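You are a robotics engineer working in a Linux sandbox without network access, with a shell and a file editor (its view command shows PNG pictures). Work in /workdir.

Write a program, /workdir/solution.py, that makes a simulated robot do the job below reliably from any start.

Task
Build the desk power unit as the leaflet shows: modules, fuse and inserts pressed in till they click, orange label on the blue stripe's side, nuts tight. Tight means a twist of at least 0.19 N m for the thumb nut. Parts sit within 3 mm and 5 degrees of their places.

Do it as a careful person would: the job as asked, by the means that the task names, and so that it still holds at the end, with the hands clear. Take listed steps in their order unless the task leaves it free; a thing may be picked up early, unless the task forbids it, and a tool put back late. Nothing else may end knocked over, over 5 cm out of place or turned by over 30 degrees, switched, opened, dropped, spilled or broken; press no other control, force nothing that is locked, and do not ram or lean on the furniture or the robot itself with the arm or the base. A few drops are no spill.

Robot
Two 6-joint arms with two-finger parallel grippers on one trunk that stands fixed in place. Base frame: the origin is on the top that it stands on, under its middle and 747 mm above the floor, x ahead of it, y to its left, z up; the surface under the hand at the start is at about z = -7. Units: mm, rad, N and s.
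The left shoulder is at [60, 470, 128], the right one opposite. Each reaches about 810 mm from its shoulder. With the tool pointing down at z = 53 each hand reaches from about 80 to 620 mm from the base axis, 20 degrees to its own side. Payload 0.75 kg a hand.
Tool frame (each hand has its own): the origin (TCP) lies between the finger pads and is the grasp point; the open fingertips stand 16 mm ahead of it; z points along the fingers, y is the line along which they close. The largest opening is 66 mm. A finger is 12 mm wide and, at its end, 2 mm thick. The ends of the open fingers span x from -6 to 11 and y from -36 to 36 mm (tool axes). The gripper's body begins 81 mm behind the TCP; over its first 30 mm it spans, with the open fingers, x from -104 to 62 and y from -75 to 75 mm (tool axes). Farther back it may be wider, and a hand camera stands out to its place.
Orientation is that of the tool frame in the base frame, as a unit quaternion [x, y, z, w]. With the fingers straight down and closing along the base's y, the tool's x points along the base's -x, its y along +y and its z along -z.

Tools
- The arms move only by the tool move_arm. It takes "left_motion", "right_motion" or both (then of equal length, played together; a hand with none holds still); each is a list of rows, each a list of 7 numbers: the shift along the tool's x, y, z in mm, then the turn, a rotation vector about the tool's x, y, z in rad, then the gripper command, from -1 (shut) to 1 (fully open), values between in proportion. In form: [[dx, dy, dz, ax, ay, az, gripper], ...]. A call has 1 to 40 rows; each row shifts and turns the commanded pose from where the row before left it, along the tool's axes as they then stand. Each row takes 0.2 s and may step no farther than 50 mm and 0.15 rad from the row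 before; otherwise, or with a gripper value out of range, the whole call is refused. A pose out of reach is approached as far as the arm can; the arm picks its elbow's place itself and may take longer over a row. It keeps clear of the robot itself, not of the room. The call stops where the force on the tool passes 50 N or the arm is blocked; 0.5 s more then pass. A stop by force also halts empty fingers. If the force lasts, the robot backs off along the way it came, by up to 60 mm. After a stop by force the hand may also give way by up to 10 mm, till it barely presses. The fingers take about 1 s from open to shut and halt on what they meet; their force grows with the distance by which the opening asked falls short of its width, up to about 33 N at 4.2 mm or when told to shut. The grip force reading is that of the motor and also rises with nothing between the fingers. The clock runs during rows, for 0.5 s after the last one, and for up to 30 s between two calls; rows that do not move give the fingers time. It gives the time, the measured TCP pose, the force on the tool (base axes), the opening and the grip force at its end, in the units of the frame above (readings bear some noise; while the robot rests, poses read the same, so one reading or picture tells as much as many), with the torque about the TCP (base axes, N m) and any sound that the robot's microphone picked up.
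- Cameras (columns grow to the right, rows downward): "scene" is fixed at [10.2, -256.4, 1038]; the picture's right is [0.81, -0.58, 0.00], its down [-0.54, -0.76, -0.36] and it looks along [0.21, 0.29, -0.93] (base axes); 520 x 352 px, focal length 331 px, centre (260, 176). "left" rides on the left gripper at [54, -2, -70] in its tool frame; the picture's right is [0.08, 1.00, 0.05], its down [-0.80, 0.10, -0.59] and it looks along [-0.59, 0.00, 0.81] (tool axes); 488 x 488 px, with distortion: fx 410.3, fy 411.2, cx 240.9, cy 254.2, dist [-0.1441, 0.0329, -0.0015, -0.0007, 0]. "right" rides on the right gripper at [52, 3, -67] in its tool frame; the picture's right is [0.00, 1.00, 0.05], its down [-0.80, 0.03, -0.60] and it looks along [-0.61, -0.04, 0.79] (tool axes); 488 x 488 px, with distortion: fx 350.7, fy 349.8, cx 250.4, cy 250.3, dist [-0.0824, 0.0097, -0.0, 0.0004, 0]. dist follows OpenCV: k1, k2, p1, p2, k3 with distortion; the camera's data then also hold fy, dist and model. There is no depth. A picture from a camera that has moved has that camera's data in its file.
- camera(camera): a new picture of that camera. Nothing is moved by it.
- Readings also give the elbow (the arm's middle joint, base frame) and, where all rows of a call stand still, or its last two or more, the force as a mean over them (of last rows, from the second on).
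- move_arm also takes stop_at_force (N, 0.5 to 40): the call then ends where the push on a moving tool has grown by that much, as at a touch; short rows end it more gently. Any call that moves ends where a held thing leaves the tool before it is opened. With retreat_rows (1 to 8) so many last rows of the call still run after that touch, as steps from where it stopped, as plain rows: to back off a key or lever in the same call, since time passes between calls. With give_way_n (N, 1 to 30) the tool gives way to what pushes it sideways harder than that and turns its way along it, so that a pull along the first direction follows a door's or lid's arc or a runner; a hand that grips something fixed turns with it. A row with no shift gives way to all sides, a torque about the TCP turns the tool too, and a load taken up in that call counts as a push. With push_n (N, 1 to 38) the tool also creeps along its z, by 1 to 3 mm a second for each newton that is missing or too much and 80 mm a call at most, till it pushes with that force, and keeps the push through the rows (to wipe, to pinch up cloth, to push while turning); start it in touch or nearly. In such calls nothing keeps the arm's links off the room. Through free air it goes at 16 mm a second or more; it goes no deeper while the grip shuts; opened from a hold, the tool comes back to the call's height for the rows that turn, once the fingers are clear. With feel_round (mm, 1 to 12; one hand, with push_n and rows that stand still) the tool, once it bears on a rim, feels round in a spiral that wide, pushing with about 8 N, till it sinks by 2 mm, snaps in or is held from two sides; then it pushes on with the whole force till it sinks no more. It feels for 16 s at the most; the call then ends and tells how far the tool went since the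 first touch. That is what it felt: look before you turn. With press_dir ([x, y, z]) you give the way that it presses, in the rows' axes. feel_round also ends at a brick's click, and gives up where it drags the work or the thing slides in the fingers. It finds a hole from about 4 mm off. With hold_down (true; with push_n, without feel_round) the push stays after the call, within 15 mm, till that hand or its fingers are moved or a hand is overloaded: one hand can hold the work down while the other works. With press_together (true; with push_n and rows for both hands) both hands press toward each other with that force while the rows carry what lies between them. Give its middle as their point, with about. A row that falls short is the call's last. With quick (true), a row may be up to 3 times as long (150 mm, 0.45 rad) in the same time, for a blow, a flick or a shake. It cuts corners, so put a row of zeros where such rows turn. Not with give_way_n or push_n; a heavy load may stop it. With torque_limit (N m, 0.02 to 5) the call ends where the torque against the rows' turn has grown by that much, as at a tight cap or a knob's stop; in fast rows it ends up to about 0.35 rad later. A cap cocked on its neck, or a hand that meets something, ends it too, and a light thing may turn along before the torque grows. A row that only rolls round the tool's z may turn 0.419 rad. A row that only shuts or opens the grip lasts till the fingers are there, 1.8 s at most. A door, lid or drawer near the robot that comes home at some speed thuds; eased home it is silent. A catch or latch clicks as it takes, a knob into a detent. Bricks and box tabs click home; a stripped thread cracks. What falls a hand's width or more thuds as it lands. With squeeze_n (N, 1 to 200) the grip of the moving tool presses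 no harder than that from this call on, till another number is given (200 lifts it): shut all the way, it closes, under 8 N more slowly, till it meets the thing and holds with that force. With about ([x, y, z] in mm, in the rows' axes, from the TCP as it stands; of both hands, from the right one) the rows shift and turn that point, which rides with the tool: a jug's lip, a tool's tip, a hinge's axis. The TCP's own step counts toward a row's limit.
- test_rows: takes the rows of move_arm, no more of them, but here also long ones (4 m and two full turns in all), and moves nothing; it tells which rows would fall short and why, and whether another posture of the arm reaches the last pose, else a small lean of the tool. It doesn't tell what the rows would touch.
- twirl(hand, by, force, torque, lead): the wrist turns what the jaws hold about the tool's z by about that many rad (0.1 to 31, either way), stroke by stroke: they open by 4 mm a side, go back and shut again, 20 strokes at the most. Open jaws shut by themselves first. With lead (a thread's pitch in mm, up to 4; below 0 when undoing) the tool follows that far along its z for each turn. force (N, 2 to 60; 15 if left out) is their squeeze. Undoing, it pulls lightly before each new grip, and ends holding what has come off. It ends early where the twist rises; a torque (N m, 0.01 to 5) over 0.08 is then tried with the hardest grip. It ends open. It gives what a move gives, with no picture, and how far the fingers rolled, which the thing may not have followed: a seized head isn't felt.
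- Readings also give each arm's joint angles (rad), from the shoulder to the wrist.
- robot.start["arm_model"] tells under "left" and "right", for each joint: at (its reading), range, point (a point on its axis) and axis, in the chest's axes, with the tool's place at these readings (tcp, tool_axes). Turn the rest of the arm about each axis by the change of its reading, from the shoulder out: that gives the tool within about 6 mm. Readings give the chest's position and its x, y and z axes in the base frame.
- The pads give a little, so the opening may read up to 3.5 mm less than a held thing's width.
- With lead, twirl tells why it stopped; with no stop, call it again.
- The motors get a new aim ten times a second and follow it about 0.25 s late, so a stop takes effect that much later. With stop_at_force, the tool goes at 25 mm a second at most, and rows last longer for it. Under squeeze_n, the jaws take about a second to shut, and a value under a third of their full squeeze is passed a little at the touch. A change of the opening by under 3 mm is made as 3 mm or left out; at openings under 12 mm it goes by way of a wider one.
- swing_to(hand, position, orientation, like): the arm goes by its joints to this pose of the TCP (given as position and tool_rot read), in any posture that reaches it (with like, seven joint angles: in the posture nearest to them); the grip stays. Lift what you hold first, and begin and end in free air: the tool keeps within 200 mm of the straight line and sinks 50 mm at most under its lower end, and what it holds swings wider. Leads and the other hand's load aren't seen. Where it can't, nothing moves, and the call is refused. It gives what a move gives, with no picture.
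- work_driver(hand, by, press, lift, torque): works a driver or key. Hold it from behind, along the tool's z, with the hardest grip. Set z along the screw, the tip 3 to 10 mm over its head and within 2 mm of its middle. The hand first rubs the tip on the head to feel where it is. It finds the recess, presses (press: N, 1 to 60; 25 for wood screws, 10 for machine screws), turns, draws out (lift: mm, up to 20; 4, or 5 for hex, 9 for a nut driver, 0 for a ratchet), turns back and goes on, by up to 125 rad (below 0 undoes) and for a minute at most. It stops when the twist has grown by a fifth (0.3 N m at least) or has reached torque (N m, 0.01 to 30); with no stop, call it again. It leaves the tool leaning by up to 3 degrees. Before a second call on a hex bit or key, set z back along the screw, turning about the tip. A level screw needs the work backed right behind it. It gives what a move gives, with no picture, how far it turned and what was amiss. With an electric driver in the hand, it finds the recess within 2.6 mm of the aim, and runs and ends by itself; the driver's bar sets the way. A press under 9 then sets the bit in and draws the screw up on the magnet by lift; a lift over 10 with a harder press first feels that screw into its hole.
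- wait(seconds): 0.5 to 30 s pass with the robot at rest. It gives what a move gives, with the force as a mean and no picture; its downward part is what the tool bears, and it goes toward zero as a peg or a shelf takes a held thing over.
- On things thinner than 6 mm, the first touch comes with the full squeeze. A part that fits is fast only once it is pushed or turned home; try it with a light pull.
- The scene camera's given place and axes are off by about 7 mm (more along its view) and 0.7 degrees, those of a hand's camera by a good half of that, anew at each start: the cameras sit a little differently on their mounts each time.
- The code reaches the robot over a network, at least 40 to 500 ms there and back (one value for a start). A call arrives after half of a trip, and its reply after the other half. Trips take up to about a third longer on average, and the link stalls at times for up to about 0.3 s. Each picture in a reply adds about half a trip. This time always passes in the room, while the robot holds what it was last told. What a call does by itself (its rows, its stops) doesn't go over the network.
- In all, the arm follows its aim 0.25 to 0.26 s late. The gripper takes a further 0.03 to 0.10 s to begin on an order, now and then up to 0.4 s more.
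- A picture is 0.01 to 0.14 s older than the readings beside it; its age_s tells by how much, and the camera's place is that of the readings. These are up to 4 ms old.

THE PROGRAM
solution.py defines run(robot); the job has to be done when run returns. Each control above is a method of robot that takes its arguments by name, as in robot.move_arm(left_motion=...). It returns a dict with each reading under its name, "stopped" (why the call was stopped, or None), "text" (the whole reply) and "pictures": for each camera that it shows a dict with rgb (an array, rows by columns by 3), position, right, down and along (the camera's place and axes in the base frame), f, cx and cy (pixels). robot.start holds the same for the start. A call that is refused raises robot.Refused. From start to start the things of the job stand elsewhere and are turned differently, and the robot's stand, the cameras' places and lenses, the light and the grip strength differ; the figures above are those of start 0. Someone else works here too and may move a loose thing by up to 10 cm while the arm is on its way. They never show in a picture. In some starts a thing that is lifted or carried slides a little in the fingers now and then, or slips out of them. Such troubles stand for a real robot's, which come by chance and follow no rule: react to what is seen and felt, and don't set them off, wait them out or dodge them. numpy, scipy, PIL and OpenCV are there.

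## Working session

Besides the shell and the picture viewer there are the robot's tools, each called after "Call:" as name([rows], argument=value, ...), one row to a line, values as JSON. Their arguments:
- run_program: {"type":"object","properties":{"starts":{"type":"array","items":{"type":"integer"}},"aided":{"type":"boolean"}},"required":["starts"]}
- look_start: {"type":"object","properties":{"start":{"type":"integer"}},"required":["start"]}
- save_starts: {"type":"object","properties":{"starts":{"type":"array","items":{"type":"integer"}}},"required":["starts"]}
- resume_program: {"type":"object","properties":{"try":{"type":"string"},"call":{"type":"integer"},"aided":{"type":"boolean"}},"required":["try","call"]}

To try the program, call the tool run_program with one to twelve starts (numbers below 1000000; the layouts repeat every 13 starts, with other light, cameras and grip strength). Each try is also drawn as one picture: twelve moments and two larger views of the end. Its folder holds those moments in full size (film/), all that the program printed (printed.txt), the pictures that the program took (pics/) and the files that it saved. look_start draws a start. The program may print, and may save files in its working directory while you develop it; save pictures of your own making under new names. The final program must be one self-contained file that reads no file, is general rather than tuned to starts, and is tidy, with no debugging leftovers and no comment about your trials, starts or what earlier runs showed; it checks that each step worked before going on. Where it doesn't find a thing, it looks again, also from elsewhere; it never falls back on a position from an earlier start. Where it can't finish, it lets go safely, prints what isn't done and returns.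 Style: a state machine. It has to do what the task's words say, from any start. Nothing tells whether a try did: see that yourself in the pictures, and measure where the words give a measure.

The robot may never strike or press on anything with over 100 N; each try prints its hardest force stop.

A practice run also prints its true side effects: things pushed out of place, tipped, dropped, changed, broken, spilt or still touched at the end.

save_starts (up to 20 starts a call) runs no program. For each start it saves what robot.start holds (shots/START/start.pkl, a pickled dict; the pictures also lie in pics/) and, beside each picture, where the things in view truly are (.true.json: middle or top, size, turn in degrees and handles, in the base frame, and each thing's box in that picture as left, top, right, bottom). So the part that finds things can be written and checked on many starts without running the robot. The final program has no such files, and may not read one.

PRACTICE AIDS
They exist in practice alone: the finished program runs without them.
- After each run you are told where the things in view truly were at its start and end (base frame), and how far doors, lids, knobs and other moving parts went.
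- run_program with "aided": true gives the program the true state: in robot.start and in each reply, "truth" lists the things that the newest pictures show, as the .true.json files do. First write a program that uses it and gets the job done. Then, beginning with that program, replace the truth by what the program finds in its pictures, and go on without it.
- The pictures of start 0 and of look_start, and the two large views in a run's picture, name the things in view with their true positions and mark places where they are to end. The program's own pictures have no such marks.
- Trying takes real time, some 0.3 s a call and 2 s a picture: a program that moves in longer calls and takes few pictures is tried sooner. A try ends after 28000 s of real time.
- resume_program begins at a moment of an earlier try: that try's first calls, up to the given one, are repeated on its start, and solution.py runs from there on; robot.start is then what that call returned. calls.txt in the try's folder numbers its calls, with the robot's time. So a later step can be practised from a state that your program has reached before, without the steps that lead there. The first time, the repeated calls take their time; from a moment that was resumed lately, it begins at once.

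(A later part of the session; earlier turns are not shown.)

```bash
            peak = max(peak, arm.twist - idle)
            note("say", "  twist %.2f %.2f" % (arm.twist, idle), arm.gap)
            if peak > TWIST_WANTED:
                break
        return peak

    # ---- Seeing ----

    def lookouts(self):
        return [(arm, upright((ahead, -arm.side * aside, 240), arm.side * turned * DEG) @ DOWN)
                for arm in self.arms for ahead, aside, turned in LOOKOUTS]

    def look_from(self, arm, pose):
        self.go(arm, pose)
        arm.set_gap(FULL_GAP)
        return arm.snap(keep=True)

    def scene(self):
        for arm in sorted(self.arms, key=lambda arm: -norm(place(arm.pose) - place(arm.park)))[:1]:
            self.go(arm, arm.park)
        return overview(self.robot, self.belief)

    def find_trough(self):
        self.bench.search([self.trough], [self.scene()])
        if self.trough.base is None:
            self.bench.search([self.trough], [self.look_from(arm, pose) for arm, pose in self.lookouts()
                                              if not arm.load and abs(pose[1, 3]) < 150])
        if self.trough.base is None:
            raise Trouble("the trough is nowhere to be seen")

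    def watch(self):
        """Sees where the held part and the trough now are, with each hand that is near them."""
        for arm in self.arms if self.step.kind is FRAME else [self.part.holder]:
            picture = arm.snap()
            for thing in (self.part, self.trough):
                if not thing.track(picture, self.bench.things):
                    raise Trouble(f"the {thing.kind.name} does not show where it should")

    def lose_part(self):
        self.last_seen = place(self.part.pose)
        self.part.base = self.part.holder = None

    def lies_as(self, planned):
        if self.part.base is None:
            return False
        change = unnudge(inv(planned) @ self.part.pose)
        return norm(change[:3]) < 20 and norm(change[3:]) < 14 * DEG

    def in_trough(self, local):
        return self.trough.pose @ sized(local, self.belief.size)

    def touching(self, spot):
        """The tool's pose with its fingertips on a spot of the unit."""
        return self.in_trough(spot) @ DOWN @ shift(*-TIP)

    def aim(self, height):
        """The tool's pose that holds the part so high over its home."""
        return self.in_trough(self.seat @ shift(z=height)) @ inv(self.part.pose) @ self.part.holder.pose

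    def height(self):
        """How high the part is over its home; for the frame, its higher end."""
        ends = np.outer((-1, 1), X) * STUD_X * self.belief.size * (self.step.kind is FRAME)
        return apply(inv(self.in_trough(self.seat)) @ self.part.pose, ends)[:, 2].max() / self.belief.size


def run(robot):
    job = Job(robot)
    job.run(job.survey)
E
python - <<'E'
from ed import *
between('e','    def set_gap(',None,'''    def set_gap(self, gap, **options):
        before, self.grip = self.grip, float(np.clip((gap - 33.2) / 32.8, -1, 1))
        if abs(self.grip - before) > 0.01:
            self.play([self.reading] * 2, **options)
''')
E
cat > hooks.py <<'E'
# dev: logging, pictures and checkpoints for the built program
import sys,time,pickle,io,os,copyreg,numpy as np,cv2
from ex import Log
np.set_printoptions(precision=1,suppress=True,linewidth=200);cv2.setNumThreads(1)
G=None;F=None;R=None;LAST=[None,[]];STATE=[''];T0=time.process_time()
def say(*a): print(*a,file=F)
def six(P): return G['unnudge'](P)*[1,1,1,57.3,57.3,57.3]
def draw(pic,items,k=2):
    im=cv2.resize(np.clip(pic.rgb*245/np.percentile(pic.rgb[::4,::4],99.5),0,255).astype(np.uint8)[:,:,::-1],None,fx=k,fy=k,interpolation=cv2.INTER_CUBIC)
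    for i,f in enumerate(items):
        for u in pic.project(G['apply'](f.view,f.trace.points)): cv2.circle(im,tuple((((u+.5)*k-.5)*16).astype(int)),16,[(0,255,0),(255,0,255)][i%2],-1,cv2.LINE_AA,4)
    cv2.imwrite('f%04d.jpg'%R.count,im,[1,80])
def fit(o,pic,f,extra=''):
    if LAST[0] is not pic: LAST[:]=pic,[]
    if f: LAST[1].append(f)
    draw(pic,LAST[1]);say('   #%d'%R.count,o.kind.name[:9],f and 'q%.2f c%.2f x%.1f n%d'%(f.quality,f.colouring,np.linalg.norm(f.x),f.count),extra,'' if f and f.good else 'BAD')
def votes(v): return {k:round(float(x),1) for k,x in v.items()} if len(v)>1 else ''
def note(tag,*a):
    if tag=='say': say(*a)
    elif tag=='state':
        j,s=a;STATE[0]=s.__name__;say('== %s %s call %d t%.0f cpu%.0f'%(s.__name__,j.steps[0].kind.name if j.steps else '',R.count,max(x.reply['time'] for x in j.arms),time.process_time()-T0))
        if s.__name__ in('choose','plan','bring','enter','tighten','recover','hunt','check'): save(j,s.__name__)
    elif tag=='fit': fit(*a)
    elif tag=='recognise':
        a[0].last_fit=a[1:]
        if STATE[0]=='pick': fit(*a,votes(a[0].votes))
    elif tag=='identify':
        o,out,pics=a;out=sorted(out,key=lambda x:-x[0])
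        say('   id',o.kind.name,*['%.2f'%w+('' if v['base'] is None else '@%d,%d y%d l%d %s'%(*v['base'][:2,3],G['yaw_of'](v['base'])*57.3,v['lean'],votes(v['votes']) if i==0 else '')) for i,(w,_,_,v) in enumerate(out[:3])],sep=' | ')
        if STATE[0]!='survey':
            v=[x[3] for x in out if 'last_fit' in x[3]];fit(o,*v[0]['last_fit']) if v else draw(pics[0],[])
    elif tag=='leg':
        j=a[0];l=j.leg;t=j.part.pose@l.hold.grasp;say('  leg',l.hold.arm.name,'pitch %.0f cost %.1f'%(np.arcsin(t[2,0])*57.3,l.cost),t[:3,3],'sq' if l.hold.square else '',l.seat,l.stop or '')
    elif tag=='height':
        j=a[0];say(' ',a[1],'h%.1f'%j.height(),six(G['inv'](j.in_trough(j.seat))@j.part.pose),[x.name for x in j.arms if x.clicked] or '')
class P(pickle.Pickler):
    def persistent_id(s,o):
        if o is R: return('robot',)
        if isinstance(o,G['Kind']): return('kind',o.name)
        if isinstance(o,G['Step']): return('step',G['STEPS'].index(o))
        if isinstance(o,(G['Picture'],G['Fit'])): return('none',)
        if isinstance(o,type) and G.get(o.__name__) is o and o.__module__==G['__name__']: return('class',o.__name__)
class U(pickle.Unpickler):
    def persistent_load(s,p):
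        return {'robot':lambda:R,'none':lambda:None,'class':lambda:G[p[1]],'step':lambda:G['STEPS'][p[1]],'kind':lambda:[k for k in G.values() if isinstance(k,G['Kind']) and k.name==p[1]][0]}[p[0]]()
def save(j,state):
    if j.leg: vars(j.leg).update(holds=None,grasps=None,cloud=None,stop_costs=None,stops=None,seat_costs=None)
    P(open('state%d_%s.pkl'%(R.count,state),'wb')).dump(j)
class Loud(Log):
    def put(s,n,k,r):
        Log.put(s,n,k,r)
        if r.get('stopped') or r.get('heard') or 'short' in r.get('text',''): say('   !',s.count+1,r.get('stopped') or '',r.get('heard') or '',[l for l in r['text'].splitlines() if 'short' in l] or '')
def main(g,robot,resume=None):
    global G,F,R
    G=g;F=open('out.txt','w',buffering=1);R=Loud(robot)
    try:
        if resume:
            n,state=os.path.basename(resume)[5:-4].split('_');R.count=int(n);j=U(open('/workdir/runs/'+resume,'rb')).load()
            for a in j.arms: a.read(robot.start)
        else: j=G['Job'](R);state='survey'
        j.run(getattr(j,state));say('END left',len(j.steps),'cpu %.0f'%(time.process_time()-T0))
    except Exception:
        import traceback;say(traceback.format_exc());raise
E
cat > build.py <<'E'
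# build.py final | dev [RUN/stateN_x.pkl]
import glob,sys,re
s='\n\n'.join(open(f).read() for f in sorted(glob.glob('/workdir/src/*.py')))
if sys.argv[1]=='final': s=''.join(l for l in s.splitlines(True) if not l.strip().startswith('note('))
else: s+='''

import sys; sys.path.insert(0,'/workdir')
import hooks
note=hooks.note
def run(robot): hooks.main(globals(),robot,%r)
'''%(sys.argv[2] if len(sys.argv)>2 else None)
open('/workdir/solution.py','w').write(s)
E
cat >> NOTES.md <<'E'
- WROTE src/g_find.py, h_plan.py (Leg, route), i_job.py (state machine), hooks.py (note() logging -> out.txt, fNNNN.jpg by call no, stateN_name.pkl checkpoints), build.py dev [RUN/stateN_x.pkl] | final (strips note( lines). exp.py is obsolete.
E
python build.py dev && wc -l solution.py && cat > fake.py <<'E'
# dev: kinematic stand-in with blind vision for smoke tests:  python fake.py START(13..24)
import sys,os,numpy as np,dev,hooks
from dev import util,tool,nudge,place,norm,Rotation
n=int(sys.argv[1]);T=dev.survey(n)[3] if n>12 else util.truth(n)
g={'__name__':'sol'};exec(compile(open('/workdir/solution.py').read(),'solution.py','exec'),g)
class Fake:
    Refused=type('Refused',(Exception,),{})
    def __init__(s,n): s.start=util.start(n);s.r=dict(s.start);s.r['pictures']={};s.r['stopped']=None;s.T={h:tool(s.start,h) for h in('left','right')}
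    def camera(s,camera): return {'pictures':{camera:s.start['pictures'][camera]}}
    def move_arm(s,**k):
        st=hooks.STATE[0];s.r['heard']='snap' if st=='press' else None;s.r['stopped']='torque' if 'torque_limit' in k else None
        for h in s.T:
            for row in k.get(h+'_motion',[]):
                assert norm(np.array(row[:3]))<=50 and(norm(np.array(row[3:6]))<=.15 or norm(np.array(row[:5]))<1e-6 and abs(row[5])<.419),row
                s.T[h]=s.T[h]@nudge(np.array(row[:6]));s.r[h+'_finger_gap']=33+33*row[6] if row[6]>-1 else 24.3 if st=='tighten' else J[0].leg.hold.width;s.r['time']+=.2
            s.r[h+'_position']=place(s.T[h]);s.r[h+'_tool_rot']=Rotation.from_matrix(s.T[h][:3,:3]).as_quat();s.r[h+'_ft_torque']=[0,0,.5*(s.r[h+'_finger_gap']<26)]
        s.r['time']+=.8;return dict(s.r)
J=[];init=g['Job'].__init__
def i2(s,r): init(s,r);J.append(s);s.belief.x[1]=[t for t in T if t['name']=='cover frame'][0]['size'][0]/338
g['Job'].__init__=i2;g['DEAD_BAND']*=0
def search(s,things,*a,**k):
    for o in things:
        if o.base is None:
            t=[t for t in T if t['name']==o.kind.name][0];T.remove(t);c,y,_=dev.trest(t)
            if t['name']=='leaflet': s.belief.x[2]=t['size'][0]/425;c=c+19*np.array([np.cos(y),np.sin(y),0])
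            o.rest(c,y,o.kind.leans[0])
g['Bench'].search=search;g['Bench'].carve_clutter=lambda s,p:0;g['Thing'].track=lambda *a:True
g['Thing'].recognise=lambda *a:type('F',(),{'good':True});hooks.save=lambda *a:0;hooks.Log.put=lambda *a:0
d='/tmp/fake_start%d'%n;os.makedirs(d,exist_ok=True);os.chdir(d)
g['run'](Fake(n))
E
export OMP_NUM_THREADS=1 OPENBLAS_NUM_THREADS=1; python fake.py 19; grep -E "leg|TROUB|END|finish" /tmp/fake_start19/out.txt | sed 's/  */ /g; s/np.float64//; s/array//'
```

```text
1767 solution.py
 leg right pitch 0 cost 5.0 [ 209.6 -284.1 38.4] sq None (([280., -15.]), (3.141592653589793), 0, 0)
 leg left pitch 0 cost 2.0 [277. -15. 38.4] sq 0 
 leg left pitch 0 cost 2.0 [429.1 170.4 38.4] sq 1 
 leg left pitch 0 cost 2.0 [202. 158.6 38.4] sq 0 
 leg right pitch 0 cost 2.4 [ 212.5 -392.6 38.4] sq 1 
 leg left pitch 15 cost 2.7 [339.6 319. 37.3] sq 0 
 leg left pitch 30 cost 4.9 [270.8 356.8 35.5] sq 1 
 leg right pitch -40 cost 19.2 [ 628.6 -212.2 11.7] sq 0 
 leg right pitch -5 cost 10.9 [ 344.7 -382.3 12.4] sq None (([ 310., -360.]), (1.5707963267948966), 85, 0)
 leg right pitch -40 cost 7.8 [ 310. -373.4 11.7] sq 0 
 leg right pitch -1 cost 11.6 [ 514.9 -286.5 11.8] sq None (([ 310., -360.]), (1.5707963267948966), 91, 0)
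 leg right pitch -46 cost 8.6 [ 310. -374.4 10.7] sq 0 
 leg left pitch 0 cost 2.0 [191. -63.8 10.3] sq 0 
 leg left pitch 0 cost 2.0 [404. 449.4 12.2] sq 3 
 leg right pitch 0 cost 2.0 [ 318.5 -230.4 12.2] sq 11 
== finish call 627 t1005 cpu21
END left 0 cpu 21
```

```bash
cd /workdir && wc -l src/*.py && ls
```

```text
  101 src/a_geometry.py
  110 src/b_shape.py
  134 src/c_parts.py
  219 src/d_picture.py
  254 src/e_arm.py
  107 src/f_world.py
  196 src/g_find.py
  168 src/h_plan.py
  456 src/i_job.py
 1745 total
__pycache__
build.py
crop.py
dev.py
dims.py
ed.py
ex.py
exp.py
fake.py
hooks.py
kin.py
mont.py
o.sh
old
pics
runs
shots
solution.py
src
start0
t_find.py
t_scan.py
t_scan2.py
t_views.py
util.py
v
```

```bash
cd /workdir && cat src/a_geometry.py src/b_shape.py src/c_parts.py
```

```text
import functools
import itertools

import cv2
import numpy as np
from scipy.spatial import cKDTree
from scipy.spatial.transform import Rotation

# --------------------------------------------------------------------------------------
# Geometry: a pose is a 4 x 4 matrix, lengths are in mm and angles in rad.
# --------------------------------------------------------------------------------------

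DEG = np.pi / 180
X, Y, Z = np.eye(3)


def shift(x=0.0, y=0.0, z=0.0):
    pose = np.eye(4)
    pose[:3, 3] = x, y, z
    return pose


def turn(vector):
    pose = np.eye(4)
    pose[:3, :3] = cv2.Rodrigues(np.asarray(vector, float))[0]
    return pose


def grow(scale):
    return np.diag([scale, scale, scale, 1.0])


def nudge(v):
    """The pose given by a shift and a rotation vector."""
    pose = turn(v[3:6])
    pose[:3, 3] = v[:3]
    return pose


def rotvec(pose):
    return Rotation.from_matrix(pose[:3, :3]).as_rotvec()


def unnudge(pose):
    return np.r_[pose[:3, 3], rotvec(pose)]


def inv(pose):
    return np.linalg.inv(pose)


def apply(pose, points):
    return np.asarray(points, float) @ pose[:3, :3].T + pose[:3, 3]


def place(pose):
    return pose[:3, 3].copy()


def upright(point, yaw):
    return shift(*point) @ turn(Z * yaw)


def bearing(v):
    return float(np.arctan2(v[1], v[0]))


def yaw_of(pose):
    return bearing(pose[:3, 0])


def wrap(angle, period=2 * np.pi):
    return (angle + period / 2) % period - period / 2


def norm(v):
    return np.linalg.norm(v, axis=-1)


def unit(v):
    return v / np.maximum(norm(v), 1e-9)[..., None]


def ramp(value, zero, one):
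    return np.clip((value - zero) / (one - zero), 0, 1)


def lattice(*axes):
    """All points with these coordinates; the first one runs along the first index."""
    return np.stack(np.meshgrid(*axes, indexing="ij"), -1)


def jacobian(function, x, step=1e-5):
    """The function's value at x and its slopes there."""
    value = function(x)
    return value, np.stack([(function(x + d) - value) / step for d in np.eye(len(x)) * step], -1)


def sized(pose, scale):
    """The pose with its shift scaled."""
    return grow(scale) @ pose @ grow(1 / scale)
# --------------------------------------------------------------------------------------
# Shapes: the edges that a thing shows, and the solids that hide what is behind it.
# --------------------------------------------------------------------------------------


class Shape:
    """Edges are rows of start, end, the normals of the two faces, and which side is darker."""

    def __init__(self):
        self.edges = np.zeros((0, 13))
        self.boxes = []
        self.drums = []
        self.spots = []

    def paint(self, colour, *points):
        """Notes the colour that shows at these points."""
        self.spots += [(np.array(point, float), colour) for point in points]
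        return self

    def edge(self, a, b, face=(0, 0, 0), other=(0, 0, 0), dark=0):
        self.edges = np.vstack([self.edges, [*a, *b, *face, *other, dark]])
        return self

    def outline(self, corners, face=Z, dark=0):
        """A figure on a face; dark is 1 where its inside is darker and -1 where lighter."""
        for a, b in zip(corners, np.roll(corners, -1, 0)):
            self.edge(a, b, face, face, dark)
        return self

    def rectangle(self, x, y, z, width, depth, dark=0):
        signs = (-1, -1), (1, -1), (1, 1), (-1, 1)
        return self.outline([(x + i * width / 2, y + j * depth / 2, z) for i, j in signs], Z, dark)

    def circle(self, x, y, z, radius, dark=0):
        return self.outline(ring(16) * radius * 1.013 + (x, y, z), Z, dark)

    def box(self, x, y, width, depth, foot, top, seen=True, solid=True):
        middle = np.array([x, y, (foot + top) / 2])
        half = np.array([width, depth, top - foot]) / 2
        if solid:
            self.boxes.append((middle - half, middle + half))
        for (a, b, c), i, j in itertools.product(((X, Y, Z), (Y, Z, X), (Z, X, Y)), (-1, 1), (-1, 1)):
            if seen:
                corner = middle + (i * b + j * c) * half
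                self.edge(corner - a * half, corner + a * half, i * b, j * c)
        return self

    def drum(self, x, y, radius, foot, top, rims=True):
        self.drums.append((x, y, radius, foot, top))
        spokes = ring(24)
        for a, b in zip(spokes, np.roll(spokes, -1, 0)):
            for z, face in ((foot, -Z), (top, Z)) if rims else ():
                self.edge(a * radius * 1.009 + (x, y, z), b * radius * 1.009 + (x, y, z), face, unit(a + b))
        return self

    def joined(self, other, at):
        """This shape with another one set on it."""
        both = Shape()
        both.edges = np.vstack([self.edges, other.edges + np.r_[at, at, np.zeros(7)]])
        both.boxes = self.boxes + [(low + at, high + at) for low, high in other.boxes]
        both.drums = self.drums + [np.add(drum, (at[0], at[1], 0, at[2], at[2])) for drum in other.drums]
        both.spots = self.spots + [(point + at, colour) for point, colour in other.spots]
        return both

    def cloud(self):
        """Points spread through the solids."""
        grids = [list(itertools.product(*(np.linspace(a, b, 2 + int((b - a) / 14)) for a, b in zip(low, high))))
                 for low, high in self.boxes]
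        rims = [ring(8) * radius + (x, y, z) for x, y, radius, *ends in self.drums for z in ends]
        return np.unique(np.vstack(grids + rims), axis=0)

    def edges_from(self, eye):
        """All edges, with the drums' sides as they show from the eye."""
        sides = []
        for x, y, radius, foot, top in self.drums:
            away = eye[:2] - (x, y)
            spread = np.arccos(min(1.0, radius / (norm(away) + 1e-9)))
            for angle in (bearing(away) - spread, bearing(away) + spread):
                at = x + radius * np.cos(angle), y + radius * np.sin(angle)
                sides.append([*at, foot, *at, top, *np.zeros(7)])
        return np.vstack([self.edges, *sides])

    def spots_from(self, eye):
        """The points and the colours of the spots that face the eye."""
        points = np.array([point for point, _ in self.spots]).reshape(-1, 3)
        facing = ~self.hides(eye, points + unit(eye - points), 0.45)
        return points[facing], np.array([colour for _, colour in self.spots])[facing]

    def hides(self, eye, points, margin):
        """Which points lie behind the solids, these being swollen by the margin."""
        ray = points - eye + 1e-9
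        hidden = np.zeros(len(points), bool)
        for low, high in self.boxes:
            a, b = (low - margin - eye) / ray, (high + margin - eye) / ray
            hidden |= np.maximum(np.minimum(a, b).max(1), 0) < np.minimum(np.maximum(a, b).min(1), 1)
        for x, y, radius, foot, top in self.drums:
            off, flat = eye[:2] - (x, y), ray[:, :2]
            square = (flat ** 2).sum(1)
            nearest = -(flat @ off) / square
            half = np.sqrt(np.maximum(nearest ** 2 - (off @ off - (radius + margin) ** 2) / square, 0))
            a, b = (foot - margin - eye[2]) / ray[:, 2], (top + margin - eye[2]) / ray[:, 2]
            enter = np.maximum(np.maximum(np.minimum(a, b), nearest - half), 0)
            hidden |= enter < np.minimum(np.minimum(np.maximum(a, b), nearest + half), 1)
        return hidden


def ring(count):
    angles = np.arange(count) * 2 * np.pi / count
    return np.stack([np.cos(angles), np.sin(angles), 0 * angles], 1)
# --------------------------------------------------------------------------------------
# The parts at their nominal size. A part's frame lies under its middle; once it is built in, its x runs
# along the trough, away from the cable gland, and the blue stripe is on the side of its -y.
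# --------------------------------------------------------------------------------------

RIM, PITCH, STUD_X, STUD_TOP = 36.46, 45.29, 153.2, 61.2
PLATE_FOOT, PLATE_TOP, FRAME_TOP = 29.4, 42.2, 11.8


def corners(x, y, z):
    return [(i * x, j * y, z) for i in (-1, 1) for j in (-1, 1)]


def trough_shape():
    shape = Shape().box(0, 0, 338, 56.45, 0, RIM).box(-173.3, 0, 8.6, 30.8, 7.6, 29)
    for bay in range(6):
        shape.rectangle((bay - 2.5) * PITCH, 0, RIM, 40.2, 36.2)
    for x in (-STUD_X, STUD_X):
        shape.drum(x, 0, 3, RIM, STUD_TOP, rims=False).box(x, 0, 8, 8, -2.8, 0, seen=False)
    stripe = [(x, -28.23, z) for x, z in ((-165.5, 4.2), (165.5, 4.2), (165.5, 9.5), (-165.5, 9.5))]
    shape.outline(stripe, -Y, 1).paint("grey", *corners(150, 17, RIM), *corners(45, 23, RIM))
    return shape.paint("dark", (-173.5, -8, 29), (-173.5, 8, 29), (-177.7, 0, 18))


def module_shape(colour):
    shape = Shape().box(0, 0, 44.1, 44.1, PLATE_FOOT, PLATE_TOP).box(0, 0, 39.6, 35.8, 1, PLATE_FOOT)
    return shape.paint(colour, *corners(20, 18, PLATE_TOP))


def switch_shape():
    rocker = [(-8.95, -13.8, 46.7), (8.95, -13.8, 46.7), (8.95, 13.8, 44.1), (-8.95, 13.8, 44.1)]
    return module_shape("dark").outline(rocker).paint("red", *corners(4, 9, 45.4))


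def fuse_module_shape():
    shape = module_shape("grey").rectangle(0, 0, PLATE_TOP, 8.3, 8.3, 1)
    return shape.paint("dark", *corners(1, 1, PLATE_TOP)).paint("grey", *corners(10, 10, PLATE_TOP))


def socket_shape():
    shape = module_shape("white").circle(0, 0, PLATE_TOP, 18.9).paint("white", (0, 7, 40.4), (0, -7, 40.4))
    shape.boxes[0][1][2] = 40.3
    for x in (-9.44, 9.44):
        shape.circle(x, 0, 40.4, 2.57, 1).paint("dark", (x, 0, 40.4))
    return shape


def data_shape():
    shape = module_shape("white").rectangle(0, -15.66, PLATE_TOP, 37.6, 8, 1)
    for x in (-10.68, 10.68):
        shape.rectangle(x, 3.19, PLATE_TOP, 14.76, 16.41, 1)
        shape.paint("dark", (x, 3.19, PLATE_TOP)).paint("orange", (x, -15.66, PLATE_TOP))
    return shape


def charger_shape():
    shape = module_shape("dark").paint("blue", *corners(3.5, 8.97, PLATE_TOP)).paint("dark", (0, 0, PLATE_TOP))
    return shape.rectangle(0, 8.97, PLATE_TOP, 15.25, 7.83, -1).rectangle(0, -8.97, PLATE_TOP, 15.25, 7.83, -1)


def insert_shape():
    shape = Shape().box(0, 0, 16.93, 18.43, 18.1, 29.4).box(0, 0, 14.03, 15.93, 1.25, 18.1)
    shape.rectangle(0, -0.41, 29.4, 11.23, 6.58).rectangle(0, 4.41, 29.4, 3.76, 2.95, 1)
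    shape.paint("dark", (-0.5, 4.41, 29.4), (0.5, 4.41, 29.4))
    return shape.paint("blue", *corners(6, 6, 29.4), *(ring(4) * (8.5, 9.3, 0) + Z * 23),
                       *(ring(4) * (7.1, 8, 0) + Z * 5), *(ring(4) * (7.1, 8, 0) + Z * 12))


def carrier_shape():
    shape = Shape().drum(0, 0, 8.4, 18.5, 30.3).drum(0, 0, 3.7, 12.5, 18.5, rims=False).drum(0, 0, 2.8, 0, 12.5, rims=False)
    return shape.paint("red", *(ring(12) * 8.45 + Z * 24.4), (0, 0, 30.3))


def frame_shape():
    shape = Shape().box(0, 0, 338, 56.4, 0, FRAME_TOP, solid=False).rectangle(0, 0, FRAME_TOP, 272.7, 45.8)
    for side in (-1, 1):
        shape.box(side * 152.7, 0, 32.6, 56.4, 0, FRAME_TOP, seen=False)
        shape.box(0, side * 25.55, 338, 5.3, 0, FRAME_TOP, seen=False).circle(side * STUD_X, 0, FRAME_TOP, 3.33)
    return shape.paint("dark", *corners(150, 16, FRAME_TOP), *corners(50, 25.5, FRAME_TOP))


def nut_shape():
    shape = Shape().drum(0, 0, 12.8, 4.1, 13.7).drum(0, 0, 7, 0, 4.1, rims=False).circle(0, 0, 13.7, 3.2, 1)
    return shape.paint("grey", *corners(6, 6, 13.7)).paint("dark", (0, 0, 13.7), (0, 0, 13.7))


def finger_shape(gap):
    shape = Shape()
    for side in (-1, 1):
        outline = np.array([(-18.47, 4.61, -30), (-1.94, 0, 15.64), (8.06, 0, 15.64), (8.06, 1.62, 15.64),
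                            (13.14, 13.03, -10)])
        outline = (outline + Y * (gap / 2 - 0.1)) * (1, side, 1)
        for a, b in zip(outline, outline[1:]):
            shape.edge(a, b, dark=-side)
    return shape


def holder_shape():
    return Shape().box(0, 0, 43, 118, 0, 16).paint("orange", *corners(15, 50, 16), *corners(21.5, 45, 8))


def leaflet_shape():
    shape = Shape().box(0, 0, 1, 425, 3, 309).box(0, 0, 0.1, 1, 0, 3, seen=False)
    return shape.paint("white", *((0.5, y, z) for y in (-190, -50, 90, 195) for z in (20, 110)))


class Kind:
    """It looks the same after a turn by period, and much the same after one by step. It is gripped at the height
    of its head, and rests on the table at one of its leans, the usual one coming first."""

    def __init__(self, name, shape, period, step, head=0, leans=(0,)):
        self.name, self.shape, self.period, self.head, self.leans = name, shape, period * DEG, head, leans
        self.spins = range(0, period, step)
        self.top, self.length = shape.cloud[:, 2].max(), np.ptp(shape.cloud, axis=0).max()

    @functools.lru_cache(None)
    def face(self, lean, spin=0):
        """Its pose over a point of the table when it is spun about its z and then tipped over."""
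        pose = turn(Y * -lean * DEG) @ turn(Z * spin * DEG) @ shift(z=-self.top / 2)
        return shift(z=-apply(pose, self.shape.cloud)[:, 2].min()) @ pose


TROUGH = Kind("socket trough", trough_shape(), 360, 180)
FRAME = Kind("cover frame", frame_shape(), 180, 180, 7)
SWITCH = Kind("switch module", switch_shape(), 360, 180, 37, (0, 84, 180))
FUSE_MODULE = Kind("fuse module", fuse_module_shape(), 180, 90, 37, (0, 84, 180))
SOCKET = Kind("socket module", socket_shape(), 180, 180, 37, (0, 84, 180))
DATA = Kind("data module", data_shape(), 360, 360, 37, (0, 84, 180))
CHARGER = Kind("charger module", charger_shape(), 180, 180, 37, (0, 84, 180))
INSERT = Kind("network insert", insert_shape(), 360, 90, 24, (85, 0, 180))
CARRIER = Kind("fuse carrier", carrier_shape(), 30, 30, 24.4, (91, 76, 180))
NUT = Kind("thumb nut", nut_shape(), 30, 30, 9, (0, 90, 180))
HOLDER = Kind("parts holder", holder_shape(), 180, 180, leans=(0, 90))
LEAFLET = Kind("leaflet", leaflet_shape(), 180, 180, leans=(30,))
```

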